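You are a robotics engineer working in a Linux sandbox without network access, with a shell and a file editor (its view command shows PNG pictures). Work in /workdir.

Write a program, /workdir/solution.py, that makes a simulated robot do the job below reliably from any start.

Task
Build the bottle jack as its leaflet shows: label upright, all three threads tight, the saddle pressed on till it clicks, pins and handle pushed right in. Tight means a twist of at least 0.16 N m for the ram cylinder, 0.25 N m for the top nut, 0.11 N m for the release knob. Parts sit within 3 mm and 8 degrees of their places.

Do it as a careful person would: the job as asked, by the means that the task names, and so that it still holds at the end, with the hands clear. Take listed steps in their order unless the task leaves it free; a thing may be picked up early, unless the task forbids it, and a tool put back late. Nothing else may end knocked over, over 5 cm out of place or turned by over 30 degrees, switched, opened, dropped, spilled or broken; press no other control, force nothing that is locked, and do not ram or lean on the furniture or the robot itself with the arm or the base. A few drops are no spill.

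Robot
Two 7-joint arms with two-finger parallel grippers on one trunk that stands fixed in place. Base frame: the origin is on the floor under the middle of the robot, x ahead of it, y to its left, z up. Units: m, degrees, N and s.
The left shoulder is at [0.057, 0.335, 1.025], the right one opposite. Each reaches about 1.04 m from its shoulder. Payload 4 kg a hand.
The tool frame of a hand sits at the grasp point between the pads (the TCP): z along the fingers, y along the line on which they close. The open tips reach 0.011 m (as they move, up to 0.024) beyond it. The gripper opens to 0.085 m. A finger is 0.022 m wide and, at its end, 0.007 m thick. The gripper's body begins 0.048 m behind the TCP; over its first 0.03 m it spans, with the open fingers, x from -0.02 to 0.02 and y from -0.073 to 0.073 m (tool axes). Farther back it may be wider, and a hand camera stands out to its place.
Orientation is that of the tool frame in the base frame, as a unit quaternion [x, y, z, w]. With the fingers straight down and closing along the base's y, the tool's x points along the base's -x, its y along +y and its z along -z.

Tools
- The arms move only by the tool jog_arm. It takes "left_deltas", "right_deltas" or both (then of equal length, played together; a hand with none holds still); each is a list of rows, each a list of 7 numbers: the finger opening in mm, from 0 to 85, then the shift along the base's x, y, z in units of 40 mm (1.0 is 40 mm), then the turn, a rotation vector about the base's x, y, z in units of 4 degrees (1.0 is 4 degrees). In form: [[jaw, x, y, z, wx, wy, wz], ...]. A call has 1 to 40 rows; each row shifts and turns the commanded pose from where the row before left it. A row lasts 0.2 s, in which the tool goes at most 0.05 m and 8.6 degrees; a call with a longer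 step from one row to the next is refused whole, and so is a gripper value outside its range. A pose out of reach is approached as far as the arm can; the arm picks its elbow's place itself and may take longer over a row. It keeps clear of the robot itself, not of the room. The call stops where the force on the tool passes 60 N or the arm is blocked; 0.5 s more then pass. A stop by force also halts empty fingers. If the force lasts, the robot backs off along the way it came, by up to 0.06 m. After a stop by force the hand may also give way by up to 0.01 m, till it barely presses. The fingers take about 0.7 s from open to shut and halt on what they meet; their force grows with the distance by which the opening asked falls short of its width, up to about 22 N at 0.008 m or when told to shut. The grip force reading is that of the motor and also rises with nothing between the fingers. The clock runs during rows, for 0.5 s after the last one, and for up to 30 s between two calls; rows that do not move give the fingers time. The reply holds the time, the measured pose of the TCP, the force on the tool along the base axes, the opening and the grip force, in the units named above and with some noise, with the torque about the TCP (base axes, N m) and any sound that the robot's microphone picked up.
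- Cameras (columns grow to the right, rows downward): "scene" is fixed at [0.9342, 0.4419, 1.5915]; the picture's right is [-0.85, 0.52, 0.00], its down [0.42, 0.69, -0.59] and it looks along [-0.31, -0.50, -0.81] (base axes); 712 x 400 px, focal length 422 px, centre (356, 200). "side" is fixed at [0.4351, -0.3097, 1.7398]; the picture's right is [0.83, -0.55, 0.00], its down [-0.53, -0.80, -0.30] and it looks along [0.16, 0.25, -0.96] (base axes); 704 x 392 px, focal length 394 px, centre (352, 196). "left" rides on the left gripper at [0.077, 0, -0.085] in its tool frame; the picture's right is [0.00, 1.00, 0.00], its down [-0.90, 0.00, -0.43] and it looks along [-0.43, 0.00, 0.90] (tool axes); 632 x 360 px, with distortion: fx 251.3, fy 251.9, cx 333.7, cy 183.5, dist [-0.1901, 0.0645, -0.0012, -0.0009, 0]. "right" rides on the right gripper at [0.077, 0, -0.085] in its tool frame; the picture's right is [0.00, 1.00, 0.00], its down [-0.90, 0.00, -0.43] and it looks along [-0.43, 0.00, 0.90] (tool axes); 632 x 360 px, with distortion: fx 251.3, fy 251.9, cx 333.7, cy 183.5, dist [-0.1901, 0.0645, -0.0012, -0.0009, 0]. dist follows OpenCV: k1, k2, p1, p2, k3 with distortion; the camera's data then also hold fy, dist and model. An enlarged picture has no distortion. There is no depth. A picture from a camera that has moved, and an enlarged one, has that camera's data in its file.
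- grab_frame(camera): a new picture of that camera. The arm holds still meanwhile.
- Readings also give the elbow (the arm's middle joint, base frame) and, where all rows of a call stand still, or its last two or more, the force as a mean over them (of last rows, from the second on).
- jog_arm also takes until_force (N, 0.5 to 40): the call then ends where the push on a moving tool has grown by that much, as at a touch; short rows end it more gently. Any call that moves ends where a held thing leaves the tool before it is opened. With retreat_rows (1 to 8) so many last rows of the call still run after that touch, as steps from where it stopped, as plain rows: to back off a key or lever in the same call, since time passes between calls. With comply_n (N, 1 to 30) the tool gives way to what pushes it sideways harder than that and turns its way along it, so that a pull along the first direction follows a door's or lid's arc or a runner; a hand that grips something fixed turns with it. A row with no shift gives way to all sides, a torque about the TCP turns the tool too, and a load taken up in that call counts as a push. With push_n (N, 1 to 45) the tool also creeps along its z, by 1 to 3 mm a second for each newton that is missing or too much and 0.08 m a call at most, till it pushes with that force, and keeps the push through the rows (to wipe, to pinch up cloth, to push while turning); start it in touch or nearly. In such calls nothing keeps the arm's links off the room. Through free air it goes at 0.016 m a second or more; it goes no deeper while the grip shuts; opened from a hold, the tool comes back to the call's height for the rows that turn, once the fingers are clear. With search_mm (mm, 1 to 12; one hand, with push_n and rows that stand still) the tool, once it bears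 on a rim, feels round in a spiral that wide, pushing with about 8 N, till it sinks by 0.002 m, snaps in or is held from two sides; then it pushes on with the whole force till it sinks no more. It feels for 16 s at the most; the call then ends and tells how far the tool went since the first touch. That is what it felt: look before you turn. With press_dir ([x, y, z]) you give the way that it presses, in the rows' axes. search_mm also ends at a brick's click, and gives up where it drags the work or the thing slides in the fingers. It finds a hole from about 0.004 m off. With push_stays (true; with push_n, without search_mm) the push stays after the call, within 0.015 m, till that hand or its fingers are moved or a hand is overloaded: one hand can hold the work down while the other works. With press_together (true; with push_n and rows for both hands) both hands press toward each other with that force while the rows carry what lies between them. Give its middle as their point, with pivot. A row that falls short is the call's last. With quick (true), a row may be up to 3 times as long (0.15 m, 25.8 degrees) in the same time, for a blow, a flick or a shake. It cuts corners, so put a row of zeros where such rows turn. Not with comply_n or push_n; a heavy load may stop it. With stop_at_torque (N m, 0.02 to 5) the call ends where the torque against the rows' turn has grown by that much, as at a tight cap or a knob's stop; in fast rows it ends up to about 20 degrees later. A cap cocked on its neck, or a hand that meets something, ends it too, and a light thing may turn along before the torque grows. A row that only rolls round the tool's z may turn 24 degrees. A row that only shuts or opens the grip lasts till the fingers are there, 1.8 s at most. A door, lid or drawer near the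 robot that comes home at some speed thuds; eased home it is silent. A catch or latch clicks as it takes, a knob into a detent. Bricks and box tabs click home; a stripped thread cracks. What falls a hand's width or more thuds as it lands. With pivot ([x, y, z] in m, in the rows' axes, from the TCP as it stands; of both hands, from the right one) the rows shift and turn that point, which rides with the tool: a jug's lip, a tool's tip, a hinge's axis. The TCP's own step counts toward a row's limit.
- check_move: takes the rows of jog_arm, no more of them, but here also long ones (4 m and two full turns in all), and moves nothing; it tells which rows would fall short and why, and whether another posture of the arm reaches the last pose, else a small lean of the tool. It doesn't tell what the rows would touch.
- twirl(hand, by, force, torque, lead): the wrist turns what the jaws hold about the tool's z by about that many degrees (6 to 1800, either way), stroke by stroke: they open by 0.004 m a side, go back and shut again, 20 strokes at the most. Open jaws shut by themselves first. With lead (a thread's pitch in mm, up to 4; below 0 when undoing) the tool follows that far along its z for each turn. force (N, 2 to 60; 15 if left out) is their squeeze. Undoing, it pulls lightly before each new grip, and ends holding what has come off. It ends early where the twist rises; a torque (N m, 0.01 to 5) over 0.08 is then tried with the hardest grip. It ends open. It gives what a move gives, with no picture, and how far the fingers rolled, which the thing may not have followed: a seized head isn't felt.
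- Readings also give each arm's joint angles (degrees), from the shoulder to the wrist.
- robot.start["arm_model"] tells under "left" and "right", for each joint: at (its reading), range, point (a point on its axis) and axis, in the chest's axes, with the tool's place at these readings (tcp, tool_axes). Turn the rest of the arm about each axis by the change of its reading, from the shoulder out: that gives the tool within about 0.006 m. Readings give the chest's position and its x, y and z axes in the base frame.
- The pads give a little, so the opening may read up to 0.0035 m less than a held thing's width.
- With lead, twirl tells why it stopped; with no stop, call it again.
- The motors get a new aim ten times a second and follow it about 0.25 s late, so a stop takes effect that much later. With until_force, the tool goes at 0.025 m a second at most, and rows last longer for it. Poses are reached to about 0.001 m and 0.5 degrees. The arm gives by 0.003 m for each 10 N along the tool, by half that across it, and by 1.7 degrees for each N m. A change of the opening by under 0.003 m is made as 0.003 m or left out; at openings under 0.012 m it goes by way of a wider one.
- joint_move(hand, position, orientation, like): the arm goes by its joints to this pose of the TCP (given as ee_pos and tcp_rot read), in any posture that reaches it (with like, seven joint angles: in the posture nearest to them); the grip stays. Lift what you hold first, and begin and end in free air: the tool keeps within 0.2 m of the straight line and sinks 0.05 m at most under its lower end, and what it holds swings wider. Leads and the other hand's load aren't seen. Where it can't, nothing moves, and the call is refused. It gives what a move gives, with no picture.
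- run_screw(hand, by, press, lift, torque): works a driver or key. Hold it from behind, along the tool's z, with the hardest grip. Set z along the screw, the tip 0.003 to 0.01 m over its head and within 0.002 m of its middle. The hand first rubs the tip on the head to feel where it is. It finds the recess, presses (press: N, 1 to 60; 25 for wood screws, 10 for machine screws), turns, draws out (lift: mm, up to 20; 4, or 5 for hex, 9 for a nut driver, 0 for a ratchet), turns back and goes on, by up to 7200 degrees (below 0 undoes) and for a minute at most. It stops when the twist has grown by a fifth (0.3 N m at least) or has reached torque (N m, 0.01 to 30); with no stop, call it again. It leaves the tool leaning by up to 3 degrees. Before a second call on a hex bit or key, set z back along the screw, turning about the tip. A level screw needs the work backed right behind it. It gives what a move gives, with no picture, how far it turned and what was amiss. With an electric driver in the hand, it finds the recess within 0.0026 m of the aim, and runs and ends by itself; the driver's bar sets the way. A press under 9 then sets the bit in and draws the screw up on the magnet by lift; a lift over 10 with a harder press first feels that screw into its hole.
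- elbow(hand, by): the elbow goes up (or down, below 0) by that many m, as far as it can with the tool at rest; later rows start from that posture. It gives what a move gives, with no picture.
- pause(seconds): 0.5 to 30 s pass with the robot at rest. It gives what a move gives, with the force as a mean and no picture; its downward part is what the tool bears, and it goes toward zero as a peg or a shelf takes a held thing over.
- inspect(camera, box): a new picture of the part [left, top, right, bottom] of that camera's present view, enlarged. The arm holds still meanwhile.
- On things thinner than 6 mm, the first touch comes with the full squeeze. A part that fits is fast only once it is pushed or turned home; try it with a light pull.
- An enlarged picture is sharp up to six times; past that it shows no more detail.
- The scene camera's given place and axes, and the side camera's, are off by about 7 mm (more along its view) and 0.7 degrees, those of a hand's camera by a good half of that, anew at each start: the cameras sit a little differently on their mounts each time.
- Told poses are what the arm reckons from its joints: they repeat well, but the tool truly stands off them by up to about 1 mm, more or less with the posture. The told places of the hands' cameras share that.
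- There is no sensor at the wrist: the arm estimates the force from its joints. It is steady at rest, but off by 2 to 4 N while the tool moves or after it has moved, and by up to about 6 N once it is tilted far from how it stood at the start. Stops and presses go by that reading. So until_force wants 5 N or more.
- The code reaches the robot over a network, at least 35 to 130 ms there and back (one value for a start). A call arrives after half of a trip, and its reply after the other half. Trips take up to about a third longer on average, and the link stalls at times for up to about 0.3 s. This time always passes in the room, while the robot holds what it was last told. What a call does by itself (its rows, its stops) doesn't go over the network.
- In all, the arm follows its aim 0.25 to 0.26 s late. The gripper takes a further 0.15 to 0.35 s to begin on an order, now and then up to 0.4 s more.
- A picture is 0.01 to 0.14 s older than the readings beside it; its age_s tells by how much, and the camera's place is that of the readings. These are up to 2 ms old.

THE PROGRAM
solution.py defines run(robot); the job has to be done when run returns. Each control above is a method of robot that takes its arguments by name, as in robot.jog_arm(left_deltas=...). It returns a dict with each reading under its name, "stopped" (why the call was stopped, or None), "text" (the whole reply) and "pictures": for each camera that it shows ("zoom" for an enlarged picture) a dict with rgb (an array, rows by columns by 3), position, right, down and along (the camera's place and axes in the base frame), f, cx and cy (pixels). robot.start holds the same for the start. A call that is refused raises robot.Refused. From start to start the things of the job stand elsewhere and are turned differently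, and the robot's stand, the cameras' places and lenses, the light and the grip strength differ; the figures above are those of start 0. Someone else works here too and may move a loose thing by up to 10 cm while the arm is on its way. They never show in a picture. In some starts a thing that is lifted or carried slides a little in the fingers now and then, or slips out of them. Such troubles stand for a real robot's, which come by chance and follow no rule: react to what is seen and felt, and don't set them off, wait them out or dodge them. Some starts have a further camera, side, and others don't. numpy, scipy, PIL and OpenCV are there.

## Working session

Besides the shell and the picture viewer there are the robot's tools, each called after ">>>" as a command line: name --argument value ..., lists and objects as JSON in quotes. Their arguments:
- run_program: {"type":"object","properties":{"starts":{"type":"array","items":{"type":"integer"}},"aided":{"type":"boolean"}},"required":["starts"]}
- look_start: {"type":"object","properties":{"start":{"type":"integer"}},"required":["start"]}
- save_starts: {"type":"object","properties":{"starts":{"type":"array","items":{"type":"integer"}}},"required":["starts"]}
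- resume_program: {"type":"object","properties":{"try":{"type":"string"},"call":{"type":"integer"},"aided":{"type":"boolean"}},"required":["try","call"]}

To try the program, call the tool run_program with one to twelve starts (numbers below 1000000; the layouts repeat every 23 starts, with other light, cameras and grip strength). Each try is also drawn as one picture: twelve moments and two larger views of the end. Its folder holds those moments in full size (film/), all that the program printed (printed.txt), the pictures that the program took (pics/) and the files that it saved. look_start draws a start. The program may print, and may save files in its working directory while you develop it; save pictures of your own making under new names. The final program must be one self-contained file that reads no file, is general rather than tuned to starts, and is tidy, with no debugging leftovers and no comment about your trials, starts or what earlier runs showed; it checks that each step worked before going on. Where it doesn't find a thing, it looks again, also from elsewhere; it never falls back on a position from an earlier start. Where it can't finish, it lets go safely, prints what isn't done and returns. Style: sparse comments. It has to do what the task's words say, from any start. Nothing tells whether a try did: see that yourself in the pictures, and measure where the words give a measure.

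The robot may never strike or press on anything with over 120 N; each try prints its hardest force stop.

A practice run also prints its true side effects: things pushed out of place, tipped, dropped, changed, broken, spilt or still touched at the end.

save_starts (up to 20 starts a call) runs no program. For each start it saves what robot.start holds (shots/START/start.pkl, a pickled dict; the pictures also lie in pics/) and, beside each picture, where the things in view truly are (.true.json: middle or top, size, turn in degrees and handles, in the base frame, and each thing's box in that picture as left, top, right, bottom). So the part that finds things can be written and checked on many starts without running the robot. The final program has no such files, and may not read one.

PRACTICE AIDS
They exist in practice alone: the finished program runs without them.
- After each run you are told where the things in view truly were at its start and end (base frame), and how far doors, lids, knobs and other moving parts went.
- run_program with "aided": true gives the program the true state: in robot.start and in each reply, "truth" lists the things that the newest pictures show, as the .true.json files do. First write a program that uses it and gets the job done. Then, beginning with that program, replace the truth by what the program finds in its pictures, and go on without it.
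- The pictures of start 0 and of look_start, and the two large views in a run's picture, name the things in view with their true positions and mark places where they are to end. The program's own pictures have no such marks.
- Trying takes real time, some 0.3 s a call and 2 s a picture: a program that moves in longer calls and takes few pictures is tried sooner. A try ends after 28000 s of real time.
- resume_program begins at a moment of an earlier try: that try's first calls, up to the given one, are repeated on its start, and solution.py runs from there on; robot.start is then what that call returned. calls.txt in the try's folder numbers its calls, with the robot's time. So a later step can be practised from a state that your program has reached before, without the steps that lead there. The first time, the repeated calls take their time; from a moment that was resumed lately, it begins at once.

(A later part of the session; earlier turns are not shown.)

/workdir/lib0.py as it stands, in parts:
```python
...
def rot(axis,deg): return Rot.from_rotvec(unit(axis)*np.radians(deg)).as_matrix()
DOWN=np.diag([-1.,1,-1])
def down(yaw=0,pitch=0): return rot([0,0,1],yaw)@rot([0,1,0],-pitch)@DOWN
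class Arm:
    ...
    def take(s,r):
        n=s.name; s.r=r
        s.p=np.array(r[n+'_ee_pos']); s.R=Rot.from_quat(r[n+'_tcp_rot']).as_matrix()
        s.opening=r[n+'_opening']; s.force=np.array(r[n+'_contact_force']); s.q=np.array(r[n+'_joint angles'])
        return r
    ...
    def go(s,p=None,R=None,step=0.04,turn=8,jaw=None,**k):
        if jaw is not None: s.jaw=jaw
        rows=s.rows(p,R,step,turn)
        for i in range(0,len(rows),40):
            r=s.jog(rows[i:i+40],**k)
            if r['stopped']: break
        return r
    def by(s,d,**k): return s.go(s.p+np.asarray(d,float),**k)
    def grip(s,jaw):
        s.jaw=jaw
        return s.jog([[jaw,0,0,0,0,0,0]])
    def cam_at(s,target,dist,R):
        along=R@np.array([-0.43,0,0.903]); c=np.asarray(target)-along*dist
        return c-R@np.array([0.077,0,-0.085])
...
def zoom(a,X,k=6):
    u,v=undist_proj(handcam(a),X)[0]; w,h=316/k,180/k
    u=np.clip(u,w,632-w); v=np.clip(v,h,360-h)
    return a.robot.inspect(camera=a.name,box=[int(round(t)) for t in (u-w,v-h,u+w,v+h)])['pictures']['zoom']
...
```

View /workdir/runs/008_start14/film.png

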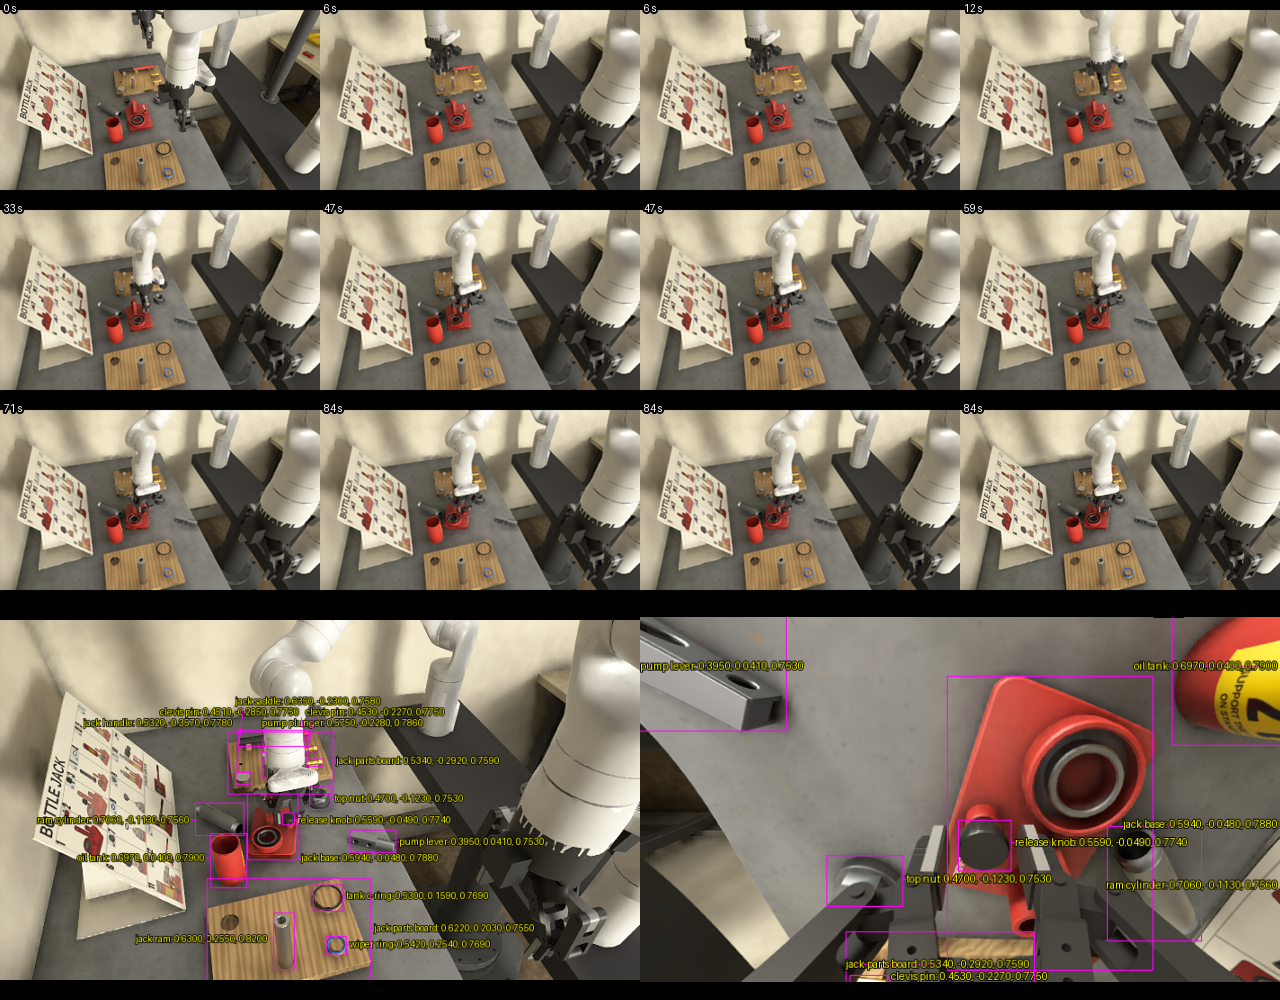

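```bash
cd /workdir; cat >> lib0.py <<'EOF'
def tr(robot,*names,cam='side'):
    r=robot.grab_frame(camera=cam); t=r.get('truth'); t=t['things'] if isinstance(t,dict) else t
    return ' | '.join(f"{x['name']} {x['centre']} y{x['yaw']:.0f} t{x['tilt']}" for x in t if any(n in x['name'] for n in names))
def yaw(a): return np.degrees(np.arctan2((a.R@DOWN.T)[1,0],(a.R@DOWN.T)[0,0])).round(1)
def short(a,tag=''):
    r=a.r; ex=[l[:110] for l in r['text'].split('\n') if not l.startswith(('left_','right_','chest','clock')) and 'joints allow' not in l]
    return f"{tag} t{r['clock']} {(a.p*1000).round(1)} y{yaw(a)} F{a.force} T{r[a.name+'_ft_torque']} o{a.opening*1000:.1f} g{r[a.name+'_grip_force']} {ex or ''}"
EOF
cat > /tmp/e.py <<'EOF'
def run(robot):
    A=Arm(robot,'right')
    A.grip(34)
    c=np.array([0.5556,-0.0499,0.8015])
    for i in range(26):
        A.go(c,down(25),jaw=34)
        A.take(robot.twirl(hand='right',by=80,force=15,torque=0.15,lead=1.25)); c[2]=A.p[2]
        print(short(A,i),tr(robot,'knob','base'))
    zoom(A,c-[0,0,.03],4)
EOF
cat lib0.py /tmp/e.py > solution.py
```

```text
(no output)
```

>>> resume_program --try "runs/008_start14" --call 14 --aided true

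```text
start 14: the program ran to its end; ended at 344 s after 80 calls; force stops 0; side effects: none; picture: runs/009_start14/film.png
truly, at the start (base frame, m): tank o-ring middle [0.53, 0.159, 0.769], turned -90.0 degrees; oil tank middle [0.697, 0.04, 0.79], turned -44.0 degrees; jack ram middle [0.63, 0.255, 0.82], turned -90.0 degrees; wiper ring middle [0.542, 0.254, 0.769], turned -90.0 degrees; pump plunger middle [0.575, -0.228, 0.786], turned -92.0 degrees; pump lever middle [0.395, 0.041, 0.753], turned 146.0 degrees; clevis pin middle [0.453, -0.227, 0.775], turned -92.0 degrees; clevis pin middle [0.451, -0.285, 0.775], turned -92.0 degrees; jack handle middle [0.532, -0.357, 0.778], turned -2.0 degrees; ram cylinder middle [0.706, -0.113, 0.756], turned -48.0 degrees; top nut middle [0.47, -0.123, 0.753], turned -128.0 degrees; jack saddle middle [0.635, -0.23, 0.758], turned -92.0 degrees; release knob middle [0.62, -0.142, 0.753], turned 12.0 degrees; jack parts board middle [0.622, 0.203, 0.755], turned -90.0 degrees; jack parts board middle [0.534, -0.292, 0.759], turned -92.0 degrees; jack base middle [0.589, -0.04, 0.788], turned -90.0 degrees
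truly, at the end (base frame, m): tank o-ring middle [0.53, 0.159, 0.769], turned -90.0 degrees; oil tank middle [0.697, 0.04, 0.79], turned -44.0 degrees; jack ram middle [0.63, 0.255, 0.82], turned -90.0 degrees; wiper ring middle [0.542, 0.254, 0.769], turned -90.0 degrees; pump plunger middle [0.575, -0.228, 0.786], turned -92.0 degrees; pump lever middle [0.395, 0.041, 0.753], turned 146.0 degrees; clevis pin middle [0.453, -0.227, 0.775], turned -92.0 degrees; clevis pin middle [0.451, -0.285, 0.775], turned -92.0 degrees; jack handle middle [0.532, -0.357, 0.778], turned -2.0 degrees; ram cylinder middle [0.706, -0.113, 0.756], turned -48.0 degrees; top nut middle [0.47, -0.123, 0.753], turned -128.0 degrees; jack saddle middle [0.635, -0.23, 0.758], turned -92.0 degrees; release knob middle [0.554, -0.049, 0.771], turned 70.0 degrees; jack base middle [0.588, -0.04, 0.788], turned -90.0 degrees; jack parts board middle [0.534, -0.292, 0.759], turned -92.0 degrees; jack parts board middle [0.622, 0.203, 0.755], turned -90.0 degrees
k base [0.588, -0.04, 0.788] y-90 t0
17 t237.2 [554.9 -49.4 796.6] y22.5 F[-0.2  1.5 -1. ] T[-0.24, -0.13, -0.01] o38.9 g0.0 ['fingers rolled: 2.0', 'strokes: 2', 'stopped: the twist at the wrist rose to the torque asked for'] release knob [0.554, -0.049, 0.771] y70 t0 | jack base [0.588, -0.04, 0.788] y-90 t0
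18 t250.8 [555.6 -49.1 796.9] y23.0 F[ 0.4  2.1 -0.2] T[-0.31, -0.15, -0.09] o38.9 g0.1 ['fingers rolled: 2.0', 'strokes: 2', 'stopped: the twist at the wrist rose to the torque asked for'] release knob [0.554, -0.049, 0.771] y71 t0 | jack base [0.588, -0.04, 0.788] y-90 t0
19 t263.7 [555.  -49.6 797.1] y24.0 F[ 0.1  0.  -0.9] T[-0.13, -0.14, -0.04] o38.9 g0.0 ['fingers rolled: 1.0', 'strokes: 2', 'stopped: the twist at the wrist rose to the torque asked for'] release knob [0.554, -0.049, 0.771] y70 t0 | jack base [0.588, -0.039, 0.788] y-90 t0
20 t277.0 [555.5 -49.4 797.6] y21.3 F[-0.5 -0.7 -1. ] T[-0.04, -0.14, 0.01] o38.9 g0.0 ['fingers rolled: 2.0', 'strokes: 2', 'stopped: the twist at the wrist rose to the torque asked for'] release knob [0.554, -0.049, 0.771] y70 t0 | jack base [0.588, -0.039, 0.788] y-90 t0
21 t290.2 [555.4 -49.5 798. ] y21.9 F[ 0.3  0.4 -1.2] T[-0.2, -0.08, 0.1] o38.9 g0.1 ['fingers rolled: 2.0', 'strokes: 2', 'stopped: the twist at the wrist rose to the torque asked for'] release knob [0.554, -0.049, 0.771] y71 t0 | jack base [0.588, -0.04, 0.788] y-90 t0
22 t303.8 [555.5 -49.4 797.7] y23.8 F[-0.2  1.2 -0.8] T[-0.3, -0.2, -0.01] o38.9 g0.0 ['fingers rolled: 2.0', 'strokes: 2', 'stopped: the twist at the wrist rose to the torque asked for'] release knob [0.554, -0.049, 0.771] y70 t0 | jack base [0.588, -0.04, 0.788] y-90 t0
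23 t317.0 [555.3 -49.4 797.9] y23.1 F[0.2 0.3 0.2] T[-0.15, 0.01, -0.06] o38.9 g0.0 ['fingers rolled: 1.0', 'strokes: 2', 'stopped: the twist at the wrist rose to the torque asked for'] release knob [0.554, -0.049, 0.771] y70 t0 | jack base [0.588, -0.04, 0.788] y-90 t0
24 t330.2 [555.2 -49.4 798.2] y22.5 F[0.  0.7 0.1] T[-0.16, -0.16, -0.04] o38.9 g0.1 ['fingers rolled: 1.0', 'strokes: 2', 'stopped: the twist at the wrist rose to the torque asked for'] release knob [0.554, -0.049, 0.771] y70 t0 | jack base [0.588, -0.04, 0.788] y-90 t0
25 t343.8 [555.8 -49.1 798.4] y22.4 F[ 1.4  0.4 -0.6] T[-0.14, 0.06, -0.06] o38.9 g0.1 ['fingers rolled: 2.0', 'strokes: 2', 'stopped: the twist at the wrist rose to the torque asked for'] release knob [0.554, -0.049, 0.771] y70 t0 | jack base [0.588, -0.04, 0.788] y-90 t0
```

```bash
cd /workdir; cat runs/009_start14/printed.txt | head -18 | sed 's/stopped: the twist at the wrist//; s/release knob//; s/jack base//'
```

```text
0 t43.7 [554.4 -49.1 797.3] y-54.9 F[-0.2  0.7 -0.6] T[-0.08, -0.07, 0.08] o38.4 g0.0 ['fingers rolled: 80.0', 'strokes: 2']  [0.555, -0.049, 0.774] y-13 t0 |  [0.588, -0.04, 0.788] y-90 t0
1 t53.8 [555.1 -50.1 797.9] y-54.9 F[ 0.6  1.5 -0.6] T[-0.19, -0.01, -0.15] o38.4 g0.0 ['fingers rolled: 80.0', 'strokes: 2']  [0.555, -0.049, 0.774] y-93 t0 |  [0.588, -0.04, 0.788] y-90 t0
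2 t63.9 [554.8 -49.9 797.4] y-55.0 F[ 0.3 -0.4 -1. ] T[0.03, 0.06, -0.06] o37.2 g0.1 ['fingers rolled: 80.0', 'strokes: 2']  [0.555, -0.049, 0.774] y-170 t0 |  [0.588, -0.04, 0.788] y-90 t0
3 t74.5 [555.3 -50.2 797.2] y-55.2 F[-0.7  0.5 -0.4] T[-0.13, -0.31, 0.03] o37.5 g0.1 ['fingers rolled: 80.0', 'strokes: 2']  [0.555, -0.049, 0.773] y108 t0 |  [0.588, -0.04, 0.788] y-90 t0
4 t84.8 [555.1 -50.4 796.9] y-55.0 F[ 0.4  2.3 -1.3] T[-0.5, -0.1, -0.11] o38.4 g0.1 ['fingers rolled: 80.0', 'strokes: 2']  [0.555, -0.049, 0.773] y28 t0 |  [0.588, -0.04, 0.788] y-90 t0
5 t95.4 [554.9 -50.2 796.9] y-54.8 F[ 0.  -0.4 -0.6] T[-0.07, -0.13, -0.06] o38.9 g0.0 ['fingers rolled: 80.0', 'strokes: 2']  [0.555, -0.049, 0.773] y-52 t0 |  [0.588, -0.04, 0.788] y-90 t0
6 t105.5 [555.1 -50.2 796.8] y-54.9 F[-0.4  0.3 -1.5] T[-0.11, -0.1, -0.18] o38.1 g0.0 ['fingers rolled: 80.0', 'strokes: 2']  [0.555, -0.049, 0.773] y-132 t0 |  [0.588, -0.04, 0.788] y-90 t0
7 t116.2 [554.8 -49.6 796.8] y-54.9 F[0.1 0.4 0.3] T[-0.03, 0.0, -0.11] o36.1 g0.1 ['fingers rolled: 80.0', 'strokes: 2']  [0.555, -0.049, 0.772] y148 t0 |  [0.588, -0.04, 0.788] y-90 t0
8 t126.3 [555.5 -50.3 796.7] y-55.2 F[ 1.3 -0.1 -0.1] T[-0.01, 0.07, -0.16] o38.1 g0.1 ['fingers rolled: 80.0', 'strokes: 2']  [0.555, -0.049, 0.772] y67 t0 |  [0.588, -0.04, 0.788] y-90 t0
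9 t136.9 [555.  -50.2 796. ] y-55.0 F[ 1.  -0.5 -1.1] T[0.07, 0.1, -0.01] o38.9 g0.1 ['fingers rolled: 80.0', 'strokes: 2']  [0.555, -0.049, 0.772] y-13 t0 |  [0.588, -0.04, 0.788] y-90 t0
10 t147.8 [555.1 -49.9 796.8] y-55.0 F[ 1.4  0.1 -1.6] T[0.06, -0.16, -0.18] o38.9 g0.0 ['fingers rolled: 80.0', 'strokes: 2']  [0.555, -0.049, 0.771] y-93 t0 |  [0.588, -0.04, 0.788] y-90 t0
11 t158.1 [554.9 -49.8 796.4] y-55.1 F[-0.1  0.9 -0.7] T[-0.15, -0.29, -0.03] o37.2 g0.1 ['fingers rolled: 80.0', 'strokes: 2']  [0.555, -0.049, 0.771] y-170 t0 |  [0.588, -0.04, 0.788] y-90 t0
12 t168.4 [555.1 -50.5 795.8] y-54.6 F[0.  0.9 0.6] T[-0.06, -0.08, 0.06] o37.5 g0.0 ['fingers rolled: 80.0', 'strokes: 2']  [0.555, -0.049, 0.771] y109 t0 |  [0.588, -0.04, 0.788] y-90 t0
13 t184.2 [555.4 -49.7 795.9] y-7.3 F[-0.3  1.4 -0.6] T[-0.16, -0.08, 0.05] o38.9 g0.0 ['fingers rolled: 22.0', 'strokes: 2', ' rose to the torque asked for']  [0.555, -0.049, 0.771] y75 t0 |  [0.588, -0.04, 0.788] y-90 t0
14 t197.5 [555.5 -49.3 795.9] y21.8 F[-1.   2.  -1.5] T[-0.35, -0.34, 0.06] o38.9 g0.0 ['fingers rolled: 2.0', 'strokes: 2', ' rose to the torque asked for']  [0.554, -0.049, 0.771] y71 t0 |  [0.588, -0.04, 0.788] y-90 t0
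15 t210.4 [555.4 -49.4 796.2] y22.7 F[ 0.7  0.4 -1.2] T[-0.11, -0.09, 0.0] o38.9 g0.1 ['fingers rolled: 1.0', 'strokes: 2', ' rose to the torque asked for']  [0.554, -0.049, 0.771] y70 t0 |  [0.588, -0.039, 0.788] y-90 t0
16 t224.0 [555.3 -49.4 796.4] y22.6 F[ 0.3  0.7 -1. ] T[-0.34, -0.09, 0.02] o38.9 g0.1 ['fingers rolled: 1.0', 'strokes: 2', ' rose to the torque asked for']  [0.554, -0.049, 0.771] y70 t0 |  [0.588, -0.04, 0.788] y-90 t0
17 t237.2 [554.9 -49.4 796.6] y22.5 F[-0.2  1.5 -1. ] T[-0.24, -0.13, -0.01] o38.9 g0.0 ['fingers rolled: 2.0', 'strokes: 2', ' rose to the torque asked for']  [0.554, -0.049, 0.771] y70 t0 |  [0.588, -0.04, 0.788] y-90 t0
```

```bash
cd /workdir; sed -n 55,66p runs/009_start14/calls.txt; cat > /tmp/e.py <<'EOF'
def run(robot):
    A=Arm(robot,'right')
    A.grip(34)
    c=np.array([0.5552,-0.0499,0.796])
    for tq in (0.11,0.15,0.2,0.2,0.25,0.3,0.4,0.5,0.7,1.0):
        A.go(c,down(25),jaw=36)
        A.take(robot.twirl(hand='right',by=60,force=15,torque=tq,lead=1.25))
        print(short(A,tq),tr(robot,'knob','base'))
    zoom(A,c-[0,0,.03],4)
EOF
cat lib0.py /tmp/e.py > solution.py
```

```text
55 171.4 s jog_arm
56 184.2 s twirl
57 184.3 s grab_frame
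58 186.0 s jog_arm
59 197.5 s twirl
60 197.6 s grab_frame
61 198.9 s jog_arm
62 210.4 s twirl
63 210.6 s grab_frame
64 211.9 s jog_arm
65 224.0 s twirl
66 224.1 s grab_frame
```

>>> resume_program --try "runs/009_start14" --call 55 --aided true

```text
start 14: the program ran to its end; ended at 305 s after 32 calls; force stops 0; side effects: none; picture: runs/010_start14/film.png
truly, at the start (base frame, m): tank o-ring middle [0.53, 0.159, 0.769], turned -90.0 degrees; oil tank middle [0.697, 0.04, 0.79], turned -44.0 degrees; jack ram middle [0.63, 0.255, 0.82], turned -90.0 degrees; wiper ring middle [0.542, 0.254, 0.769], turned -90.0 degrees; pump plunger middle [0.575, -0.228, 0.786], turned -92.0 degrees; pump lever middle [0.395, 0.041, 0.753], turned 146.0 degrees; clevis pin middle [0.453, -0.227, 0.775], turned -92.0 degrees; clevis pin middle [0.451, -0.285, 0.775], turned -92.0 degrees; jack handle middle [0.532, -0.357, 0.778], turned -2.0 degrees; ram cylinder middle [0.706, -0.113, 0.756], turned -48.0 degrees; top nut middle [0.47, -0.123, 0.753], turned -128.0 degrees; jack saddle middle [0.635, -0.23, 0.758], turned -92.0 degrees; release knob middle [0.62, -0.142, 0.753], turned 12.0 degrees; jack parts board middle [0.622, 0.203, 0.755], turned -90.0 degrees; jack parts board middle [0.534, -0.292, 0.759], turned -92.0 degrees; jack base middle [0.589, -0.04, 0.788], turned -90.0 degrees
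truly, at the end (base frame, m): tank o-ring middle [0.53, 0.159, 0.769], turned -90.0 degrees; oil tank middle [0.697, 0.04, 0.79], turned -44.0 degrees; jack ram middle [0.63, 0.255, 0.82], turned -90.0 degrees; wiper ring middle [0.542, 0.254, 0.769], turned -90.0 degrees; pump plunger middle [0.575, -0.228, 0.786], turned -92.0 degrees; pump lever middle [0.395, 0.041, 0.753], turned 146.0 degrees; clevis pin middle [0.453, -0.227, 0.775], turned -92.0 degrees; clevis pin middle [0.451, -0.285, 0.775], turned -92.0 degrees; jack handle middle [0.532, -0.357, 0.778], turned -2.0 degrees; ram cylinder middle [0.706, -0.113, 0.756], turned -48.0 degrees; top nut middle [0.47, -0.123, 0.753], turned -128.0 degrees; jack saddle middle [0.635, -0.23, 0.758], turned -92.0 degrees; release knob middle [0.554, -0.049, 0.771], turned 67.0 degrees; jack base middle [0.587, -0.039, 0.788], turned -91.0 degrees; jack parts board middle [0.534, -0.292, 0.759], turned -92.0 degrees; jack parts board middle [0.622, 0.203, 0.755], turned -90.0 degrees
ed: the twist at the wrist rose to the torque asked for'] release knob [0.554, -0.049, 0.771] y79 t0 | jack base [0.588, -0.039, 0.788] y-90 t0
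0.15 t200.2 [555.  -49.6 795.7] y9.1 F[-0.7  2.2 -0.4] T[-0.33, -0.22, -0.11] o38.4 g0.1 ['fingers rolled: 2.0', 'strokes: 2', 'stopped: the twist at the wrist rose to the torque asked for'] release knob [0.554, -0.049, 0.771] y75 t0 | jack base [0.588, -0.04, 0.788] y-90 t0
0.2 t213.1 [554.9 -49.4 796. ] y15.7 F[ 0.6  0.1 -1.5] T[0.01, 0.11, 0.07] o38.4 g0.1 ['fingers rolled: 2.0', 'strokes: 2', 'stopped: the twist at the wrist rose to the torque asked for'] release knob [0.554, -0.049, 0.771] y69 t0 | jack base [0.588, -0.04, 0.788] y-90 t0
0.2 t226.3 [554.9 -49.6 796.4] y17.7 F[ 1.2  0.7 -0.6] T[-0.21, 0.01, 0.04] o38.9 g0.0 ['fingers rolled: 1.0', 'strokes: 2', 'stopped: the twist at the wrist rose to the torque asked for'] release knob [0.554, -0.049, 0.771] y69 t0 | jack base [0.588, -0.04, 0.788] y-90 t0
0.25 t241.1 [555.4 -49.6 796.3] y-0.7 F[ 0.6  0.8 -0.9] T[-0.15, 0.17, 0.03] o39.2 g0.1 ['fingers rolled: 22.0', 'strokes: 2', 'stopped: the twist at the wrist rose to the torque asked for'] release knob [0.554, -0.049, 0.771] y68 t0 | jack base [0.588, -0.04, 0.788] y-91 t0
0.3 t256.2 [555.1 -49.3 796.4] y-1.5 F[-0.1  0.4  0. ] T[0.09, -0.12, -0.01] o39.2 g0.1 ['fingers rolled: 22.0', 'strokes: 2', 'stopped: the twist at the wrist rose to the torque asked for'] release knob [0.554, -0.049, 0.771] y67 t0 | jack base [0.588, -0.039, 0.788] y-91 t0
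0.4 t271.0 [554.  -49.3 796.2] y-2.7 F[-0.5  0.5 -1.2] T[-0.05, -0.32, 0.02] o39.2 g0.0 ['fingers rolled: 21.0', 'strokes: 2', 'stopped: the twist at the wrist rose to the torque asked for'] release knob [0.554, -0.049, 0.771] y67 t0 | jack base [0.588, -0.039, 0.788] y-91 t0
0.5 t285.9 [554.6 -49.5 796.2] y-3.8 F[0.5 1.3 0.3] T[-0.25, -0.02, -0.05] o39.2 g0.0 ['fingers rolled: 21.0', 'strokes: 2', 'stopped: the twist at the wrist rose to the torque asked for'] release knob [0.554, -0.049, 0.771] y67 t0 | jack base [0.587, -0.039, 0.788] y-91 t0
0.7 t295.4 [554.8 -49.3 795.8] y-35.0 F[ 0.7  1.2 -1.6] T[-0.2, -0.1, -0.09] o39.2 g0.0 ['fingers rolled: 60.0', 'strokes: 1'] release knob [0.554, -0.049, 0.771] y67 t0 | jack base [0.587, -0.039, 0.788] y-91 t0
1.0 t304.9 [555.2 -49.6 796.2] y-35.1 F[-0.2  0.9 -0.8] T[-0.17, -0.25, -0.06] o39.2 g0.0 ['fingers rolled: 60.0', 'strokes: 1'] release knob [0.554, -0.049, 0.771] y67 t0 | jack base [0.587, -0.039, 0.788] y-91 t0
```

```bash
cd /workdir; cat runs/010_start14/printed.txt | sed 's/stopped: the twist at the wrist//; s/release knob//; s/jack base//'
```

```text
0.11 t186.5 [554.6 -49.7 796.4] y-3.7 F[ 0.3  0.4 -1.2] T[0.03, -0.11, -0.05] o38.9 g0.1 ['fingers rolled: 22.0', 'strokes: 2', ' rose to the torque asked for']  [0.554, -0.049, 0.771] y79 t0 |  [0.588, -0.039, 0.788] y-90 t0
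0.15 t200.2 [555.  -49.6 795.7] y9.1 F[-0.7  2.2 -0.4] T[-0.33, -0.22, -0.11] o38.4 g0.1 ['fingers rolled: 2.0', 'strokes: 2', ' rose to the torque asked for']  [0.554, -0.049, 0.771] y75 t0 |  [0.588, -0.04, 0.788] y-90 t0
0.2 t213.1 [554.9 -49.4 796. ] y15.7 F[ 0.6  0.1 -1.5] T[0.01, 0.11, 0.07] o38.4 g0.1 ['fingers rolled: 2.0', 'strokes: 2', ' rose to the torque asked for']  [0.554, -0.049, 0.771] y69 t0 |  [0.588, -0.04, 0.788] y-90 t0
0.2 t226.3 [554.9 -49.6 796.4] y17.7 F[ 1.2  0.7 -0.6] T[-0.21, 0.01, 0.04] o38.9 g0.0 ['fingers rolled: 1.0', 'strokes: 2', ' rose to the torque asked for']  [0.554, -0.049, 0.771] y69 t0 |  [0.588, -0.04, 0.788] y-90 t0
0.25 t241.1 [555.4 -49.6 796.3] y-0.7 F[ 0.6  0.8 -0.9] T[-0.15, 0.17, 0.03] o39.2 g0.1 ['fingers rolled: 22.0', 'strokes: 2', ' rose to the torque asked for']  [0.554, -0.049, 0.771] y68 t0 |  [0.588, -0.04, 0.788] y-91 t0
0.3 t256.2 [555.1 -49.3 796.4] y-1.5 F[-0.1  0.4  0. ] T[0.09, -0.12, -0.01] o39.2 g0.1 ['fingers rolled: 22.0', 'strokes: 2', ' rose to the torque asked for']  [0.554, -0.049, 0.771] y67 t0 |  [0.588, -0.039, 0.788] y-91 t0
0.4 t271.0 [554.  -49.3 796.2] y-2.7 F[-0.5  0.5 -1.2] T[-0.05, -0.32, 0.02] o39.2 g0.0 ['fingers rolled: 21.0', 'strokes: 2', ' rose to the torque asked for']  [0.554, -0.049, 0.771] y67 t0 |  [0.588, -0.039, 0.788] y-91 t0
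0.5 t285.9 [554.6 -49.5 796.2] y-3.8 F[0.5 1.3 0.3] T[-0.25, -0.02, -0.05] o39.2 g0.0 ['fingers rolled: 21.0', 'strokes: 2', ' rose to the torque asked for']  [0.554, -0.049, 0.771] y67 t0 |  [0.587, -0.039, 0.788] y-91 t0
0.7 t295.4 [554.8 -49.3 795.8] y-35.0 F[ 0.7  1.2 -1.6] T[-0.2, -0.1, -0.09] o39.2 g0.0 ['fingers rolled: 60.0', 'strokes: 1']  [0.554, -0.049, 0.771] y67 t0 |  [0.587, -0.039, 0.788] y-91 t0
1.0 t304.9 [555.2 -49.6 796.2] y-35.1 F[-0.2  0.9 -0.8] T[-0.17, -0.25, -0.06] o39.2 g0.0 ['fingers rolled: 60.0', 'strokes: 1']  [0.554, -0.049, 0.771] y67 t0 |  [0.587, -0.039, 0.788] y-91 t0
```

```bash
cd /workdir; tail -3 runs/010_start14/calls.txt; cat > /tmp/e.py <<'EOF'
def run(robot):
    A=Arm(robot,'right'); L=Arm(robot,'left')
    A.by([0,0,0.15]); A.go([0.5,-0.22,1.0],down(0))
    O=np.array([0.598,-0.0055,0.74])
    c=np.array([0.530,0.159,0.769])
    L.go([c[0],c[1],0.95],down(0),jaw=68)
    # right camera watches from the side
    R=rot([0,0,1],90)@down(0,45)
    L.go([c[0],c[1],0.80]); zoom(L,c,3)
    L.go([c[0],c[1],0.7865],step=0.005); print(short(L,'down'),tr(robot,'o-ring'))
    for j in (60,57,54,51):
        L.grip(j); print(short(L,j),tr(robot,'o-ring')); zoom(L,c,3)
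    L.by([0,0,0.06],step=0.01); print(short(L,'up'),tr(robot,'o-ring')); zoom(L,c+[0,0,.06],3)
    L.go([O[0],O[1],0.88]); L.go([O[0],O[1],0.80]); print(short(L,'over'),tr(robot,'o-ring')); zoom(L,O+[0,0,.035],3)
    L.go([O[0],O[1],0.7935],step=0.003); print(short(L,'low'),tr(robot,'o-ring')); zoom(L,O+[0,0,.035],3)
    L.grip(64); print(short(L,'open'),tr(robot,'o-ring')); zoom(L,O+[0,0,.035],3)
    L.by([0,0,0.06]); print(tr(robot,'o-ring','base')); zoom(L,O+[0,0,.025],4)
EOF
cat lib0.py /tmp/e.py > solution.py
```

```text
85 304.9 s twirl
86 305.0 s grab_frame
87 305.1 s inspect
```

>>> resume_program --try "runs/009_start14" --call 62 --aided true

```text
start 14: the program ran to its end; ended at 237 s after 35 calls; force stops 1, the hardest at 60 N; side effects: none; picture: runs/011_start14/film.png
truly, at the start (base frame, m): tank o-ring middle [0.53, 0.159, 0.769], turned -90.0 degrees; oil tank middle [0.697, 0.04, 0.79], turned -44.0 degrees; jack ram middle [0.63, 0.255, 0.82], turned -90.0 degrees; wiper ring middle [0.542, 0.254, 0.769], turned -90.0 degrees; pump plunger middle [0.575, -0.228, 0.786], turned -92.0 degrees; pump lever middle [0.395, 0.041, 0.753], turned 146.0 degrees; clevis pin middle [0.453, -0.227, 0.775], turned -92.0 degrees; clevis pin middle [0.451, -0.285, 0.775], turned -92.0 degrees; jack handle middle [0.532, -0.357, 0.778], turned -2.0 degrees; ram cylinder middle [0.706, -0.113, 0.756], turned -48.0 degrees; top nut middle [0.47, -0.123, 0.753], turned -128.0 degrees; jack saddle middle [0.635, -0.23, 0.758], turned -92.0 degrees; release knob middle [0.62, -0.142, 0.753], turned 12.0 degrees; jack parts board middle [0.622, 0.203, 0.755], turned -90.0 degrees; jack parts board middle [0.534, -0.292, 0.759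], turned -92.0 degrees; jack base middle [0.589, -0.04, 0.788], turned -90.0 degrees
truly, at the end (base frame, m): tank o-ring middle [0.53, 0.16, 0.769], turned -90.0 degrees; oil tank middle [0.697, 0.04, 0.79], turned -44.0 degrees; jack ram middle [0.63, 0.255, 0.82], turned -90.0 degrees; wiper ring middle [0.542, 0.254, 0.769], turned -90.0 degrees; pump plunger middle [0.575, -0.228, 0.786], turned -92.0 degrees; pump lever middle [0.395, 0.041, 0.753], turned 146.0 degrees; clevis pin middle [0.453, -0.227, 0.775], turned -92.0 degrees; clevis pin middle [0.451, -0.285, 0.775], turned -92.0 degrees; jack handle middle [0.532, -0.357, 0.778], turned -2.0 degrees; ram cylinder middle [0.706, -0.113, 0.756], turned -48.0 degrees; top nut middle [0.47, -0.123, 0.753], turned -128.0 degrees; jack saddle middle [0.635, -0.23, 0.758], turned -92.0 degrees; release knob middle [0.556, -0.053, 0.771], turned 71.0 degrees; jack base middle [0.589, -0.042, 0.788], turned -90.0 degrees; jack parts board middle [0.622, 0.203, 0.755], turned -90.0 degrees; jack parts board middle [0.534, -0.292, 0.759], turned -92.0 degrees
down t220.9 [530.3 158.6 785.6] y0.0 F[1.2 1.7 0.3] T[-0.32, 0.34, 0.05] o68.3 g0.1  tank o-ring [0.53, 0.159, 0.769] y-90 t0
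60 t222.3 [530.3 158.8 786. ] y0.0 F[1.2 1.7 0.3] T[-0.31, 0.34, 0.04] o60.5 g0.0  tank o-ring [0.53, 0.159, 0.769] y-90 t0
57 t223.9 [530.3 158.8 786. ] y0.0 F[1.2 1.7 0.3] T[-0.33, 0.33, 0.05] o57.1 g0.1  tank o-ring [0.53, 0.159, 0.769] y-90 t0
54 t225.5 [530.4 158.7 786. ] y0.0 F[1.2 1.6 0.4] T[-0.32, 0.33, 0.03] o56.3 g5.9  tank o-ring [0.53, 0.159, 0.769] y-90 t0
51 t226.8 [530.3 158.8 786.2] y0.0 F[1.3 1.6 0.4] T[-0.31, 0.33, 0.04] o56.3 g18.8  tank o-ring [0.53, 0.159, 0.769] y-90 t0
up t227.9 [530.2 159.6 801.4] y0.0 F[-0.9  1.6 -1.4] T[-0.37, -0.19, -0.25] o50.1 g0.1 ['stopped in row 2 (left hand): the held thing left the tool; the commanded pose is now the measured one'] tank o-ring [0.53, 0.16, 0.769] y-90 t0
over t230.9 [599.5  -5.9 814.2] y-0.3 F[-5.6  7.2 23.1] T[-1.3, 0.01, -0.28] o50.1 g1.1  tank o-ring [0.53, 0.16, 0.769] y-90 t0
low t233.2 [600.2  -6.5 811.6] y-0.9 F[-12.4  13.2  45.4] T[-2.63, -0.25, -0.68] o51.2 g4.1  tank o-ring [0.53, 0.16, 0.769] y-90 t0
open t234.6 [602.2  -4.2 808.5] y-1.0 F[0.3 0.8 3.4] T[-0.21, 0.25, -0.23] o61.9 g2.1 ['stops so far: 1, the hardest at 60 N', 'stopped in row 1 (left hand): the force on the tool passed its limit at 60 N (the readings are from after the '] tank o-ring [0.53, 0.16, 0.769] y-90 t0
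tank o-ring [0.53, 0.16, 0.769] y-90 t0 | jack base [0.589, -0.042, 0.788] y-90 t0
```

```bash
cd /workdir; cat runs/011_start14/printed.txt; cat tools/zm.py;  python3 tools/zm.py -
```

```text
down t220.9 [530.3 158.6 785.6] y0.0 F[1.2 1.7 0.3] T[-0.32, 0.34, 0.05] o68.3 g0.1  tank o-ring [0.53, 0.159, 0.769] y-90 t0
60 t222.3 [530.3 158.8 786. ] y0.0 F[1.2 1.7 0.3] T[-0.31, 0.34, 0.04] o60.5 g0.0  tank o-ring [0.53, 0.159, 0.769] y-90 t0
57 t223.9 [530.3 158.8 786. ] y0.0 F[1.2 1.7 0.3] T[-0.33, 0.33, 0.05] o57.1 g0.1  tank o-ring [0.53, 0.159, 0.769] y-90 t0
54 t225.5 [530.4 158.7 786. ] y0.0 F[1.2 1.6 0.4] T[-0.32, 0.33, 0.03] o56.3 g5.9  tank o-ring [0.53, 0.159, 0.769] y-90 t0
51 t226.8 [530.3 158.8 786.2] y0.0 F[1.3 1.6 0.4] T[-0.31, 0.33, 0.04] o56.3 g18.8  tank o-ring [0.53, 0.159, 0.769] y-90 t0
up t227.9 [530.2 159.6 801.4] y0.0 F[-0.9  1.6 -1.4] T[-0.37, -0.19, -0.25] o50.1 g0.1 ['stopped in row 2 (left hand): the held thing left the tool; the commanded pose is now the measured one'] tank o-ring [0.53, 0.16, 0.769] y-90 t0
over t230.9 [599.5  -5.9 814.2] y-0.3 F[-5.6  7.2 23.1] T[-1.3, 0.01, -0.28] o50.1 g1.1  tank o-ring [0.53, 0.16, 0.769] y-90 t0
low t233.2 [600.2  -6.5 811.6] y-0.9 F[-12.4  13.2  45.4] T[-2.63, -0.25, -0.68] o51.2 g4.1  tank o-ring [0.53, 0.16, 0.769] y-90 t0
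open t234.6 [602.2  -4.2 808.5] y-1.0 F[0.3 0.8 3.4] T[-0.21, 0.25, -0.23] o61.9 g2.1 ['stops so far: 1, the hardest at 60 N', 'stopped in row 1 (left hand): the force on the tool passed its limit at 60 N (the readings are from after the '] tank o-ring [0.53, 0.16, 0.769] y-90 t0
tank o-ring [0.53, 0.16, 0.769] y-90 t0 | jack base [0.589, -0.042, 0.788] y-90 t0
import sys,glob
from PIL import Image, ImageDraw
run=sorted(glob.glob('runs/*_start*'))[-1] if sys.argv[1]=='-' else glob.glob(f'runs/{sys.argv[1]}_*')[0]
fs=[f for f in sorted(glob.glob(run+'/pics/*.png')) if not f.split('/')[-1].startswith('000')]
if len(sys.argv)>2: fs=eval('fs['+sys.argv[2]+']')
nc=int(sys.argv[3]) if len(sys.argv)>3 else 3
W=Image.new('RGB',(632*nc,360*((len(fs)+nc-1)//nc)))
for j,f in enumerate(fs):
    im=Image.open(f).convert('RGB')
    im=im.rotate(180) if im.size[0]==632 else im.resize((632,360))
    ImageDraw.Draw(im).text((3,3),f.split('/')[-1],fill=(255,255,0))
    W.paste(im,((j%nc)*632,(j//nc)*360))
W.save('/tmp/m.png'); print(run,len(fs))
runs/011_start14 20
```

```bash
cd /workdir; sed -i "s/if not f.split('\/')\[-1\].startswith('000')\]/if not f.split('\/')[-1].startswith('000') and ('side' not in f or len(sys.argv)>4)]/" tools/zm.py; python3 tools/zm.py - 
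```

```text
runs/011_start14 10
```

View /tmp/m.png

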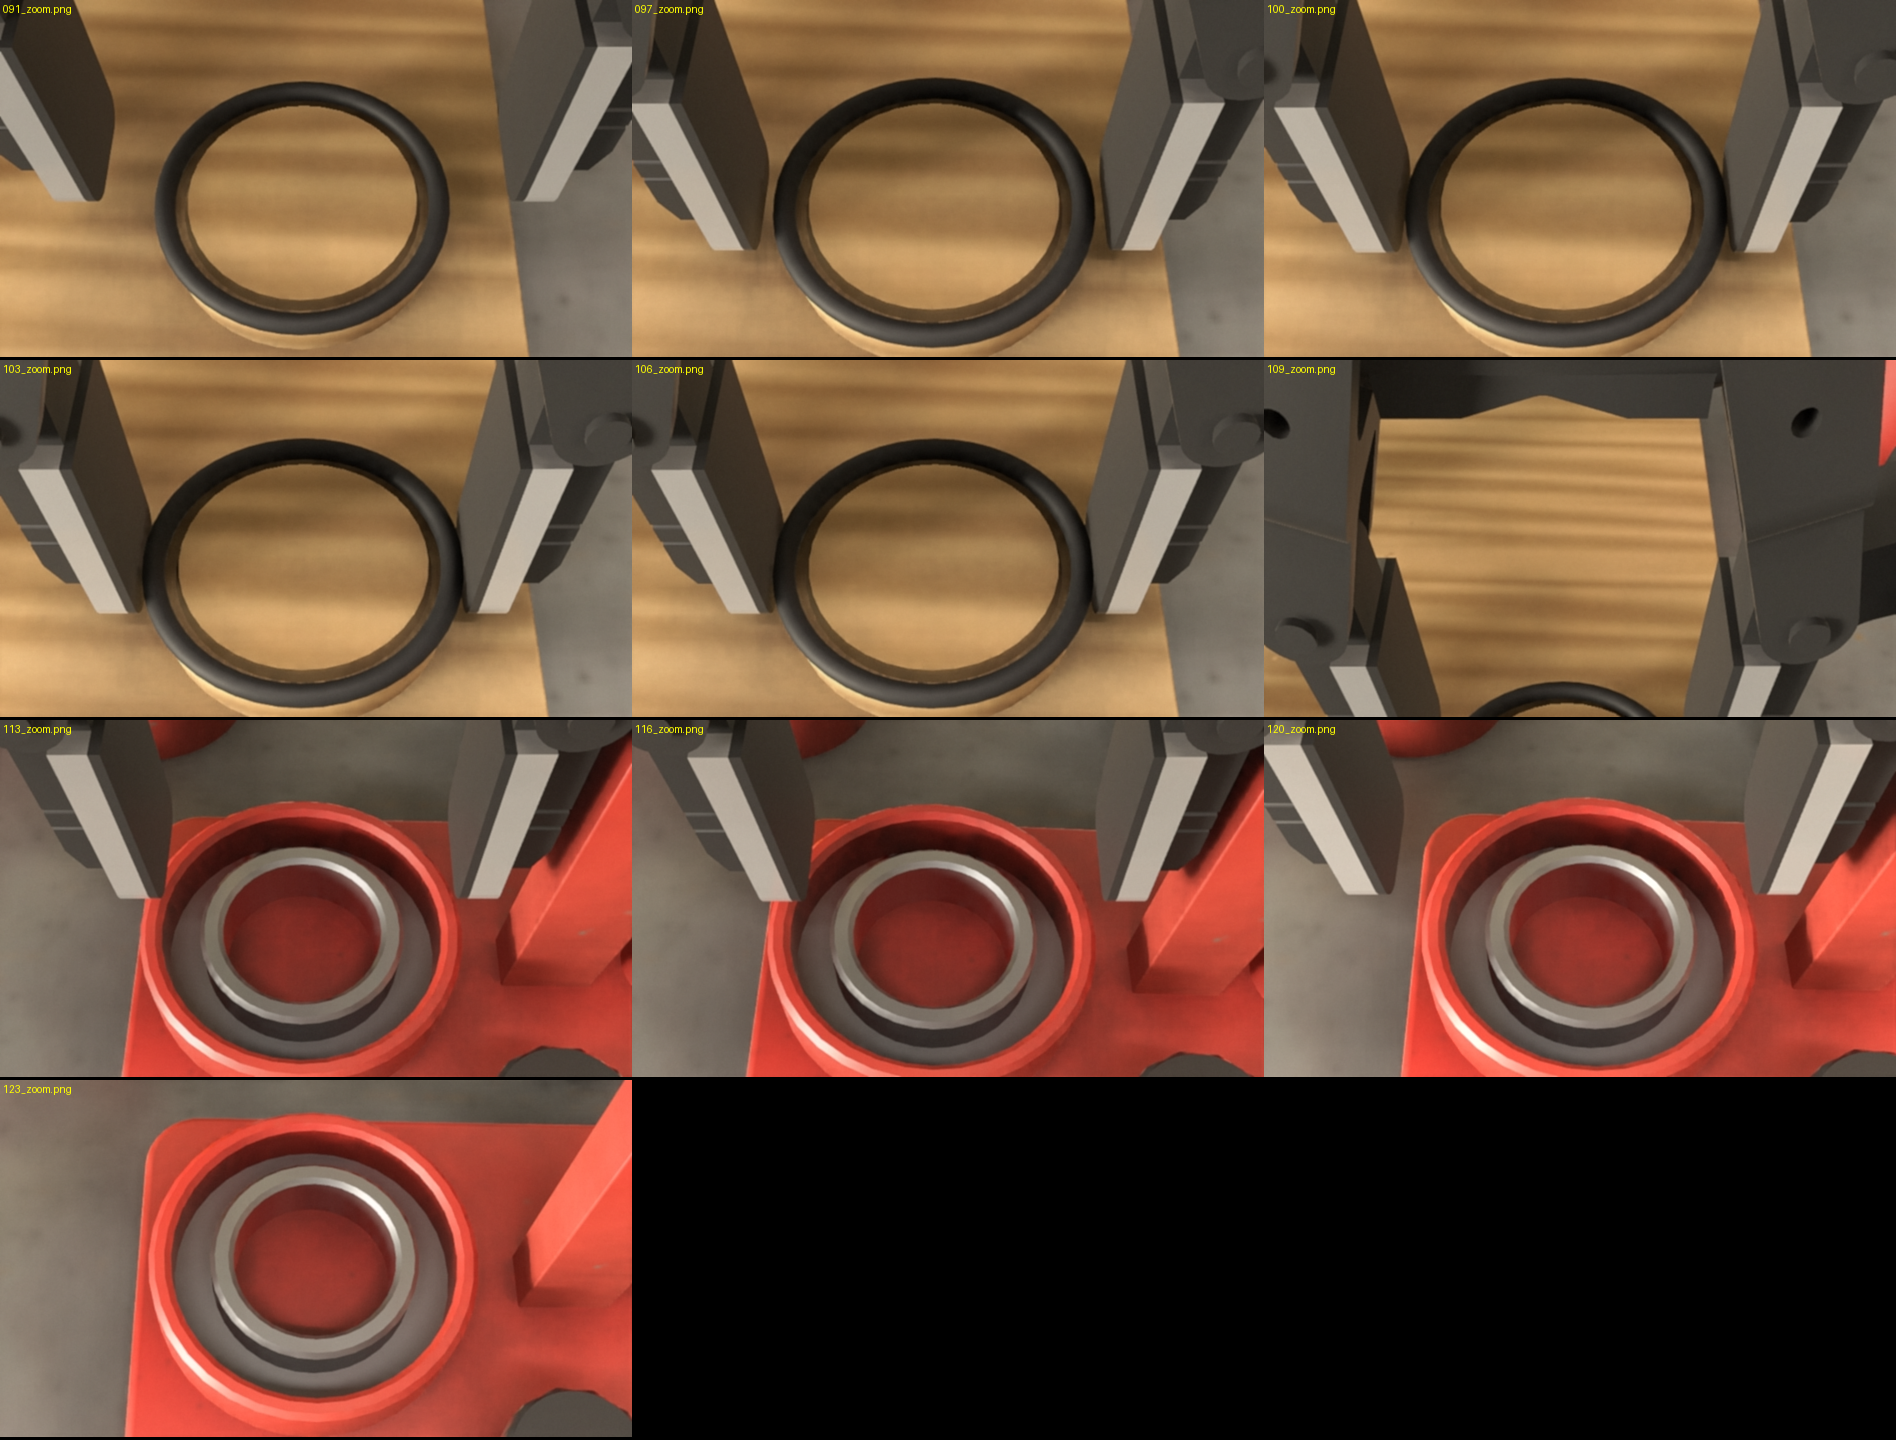

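```bash
cd /workdir; cat > /tmp/e.py <<'EOF'
def run(robot):
    A=Arm(robot,'right'); L=Arm(robot,'left')
    A.by([0,0,0.15]); A.go([0.5,-0.22,1.0],down(0))
    c=np.array([0.530,0.159,0.769]); w=np.array([0.542,0.254,0.769])
    R=down(0,0); R=rot([0,1,0],-35)@R
    L.go([0.45,0.2,0.95],down(0,35),jaw=85)
    for X in (c,w):
        R=down(0,35); p=L.cam_at(X,0.17,R)+R@np.array([-0.9,0,-0.43])*0.03
        L.go(p+[0,0,0.06],R); L.go(p,R); print(short(L,'look')); zoom(L,X,3.5)
        L.by([0,0,0.08])
    L.go([c[0],c[1],0.9],down(0),jaw=66)
    for z in (0.790,0.789,0.788,0.787,0.786):
        L.go([c[0],c[1],0.81],jaw=66);L.go([c[0],c[1],z],step=0.005); print(short(L,'down'))
        L.grip(50); print(short(L,'grip')); 
        L.by([0,0,0.002],step=0.001); print(short(L,'up2'),tr(robot,'o-ring'))
        L.by([0,0,0.008],step=0.002); print(short(L,'up10'),tr(robot,'o-ring'));zoom(L,L.p+[0,0,-0.02],3)
        L.by([0,0,-0.009],step=0.002); L.grip(66)
EOF
cat lib0.py /tmp/e.py > solution.py
```

```text
(no output)
```

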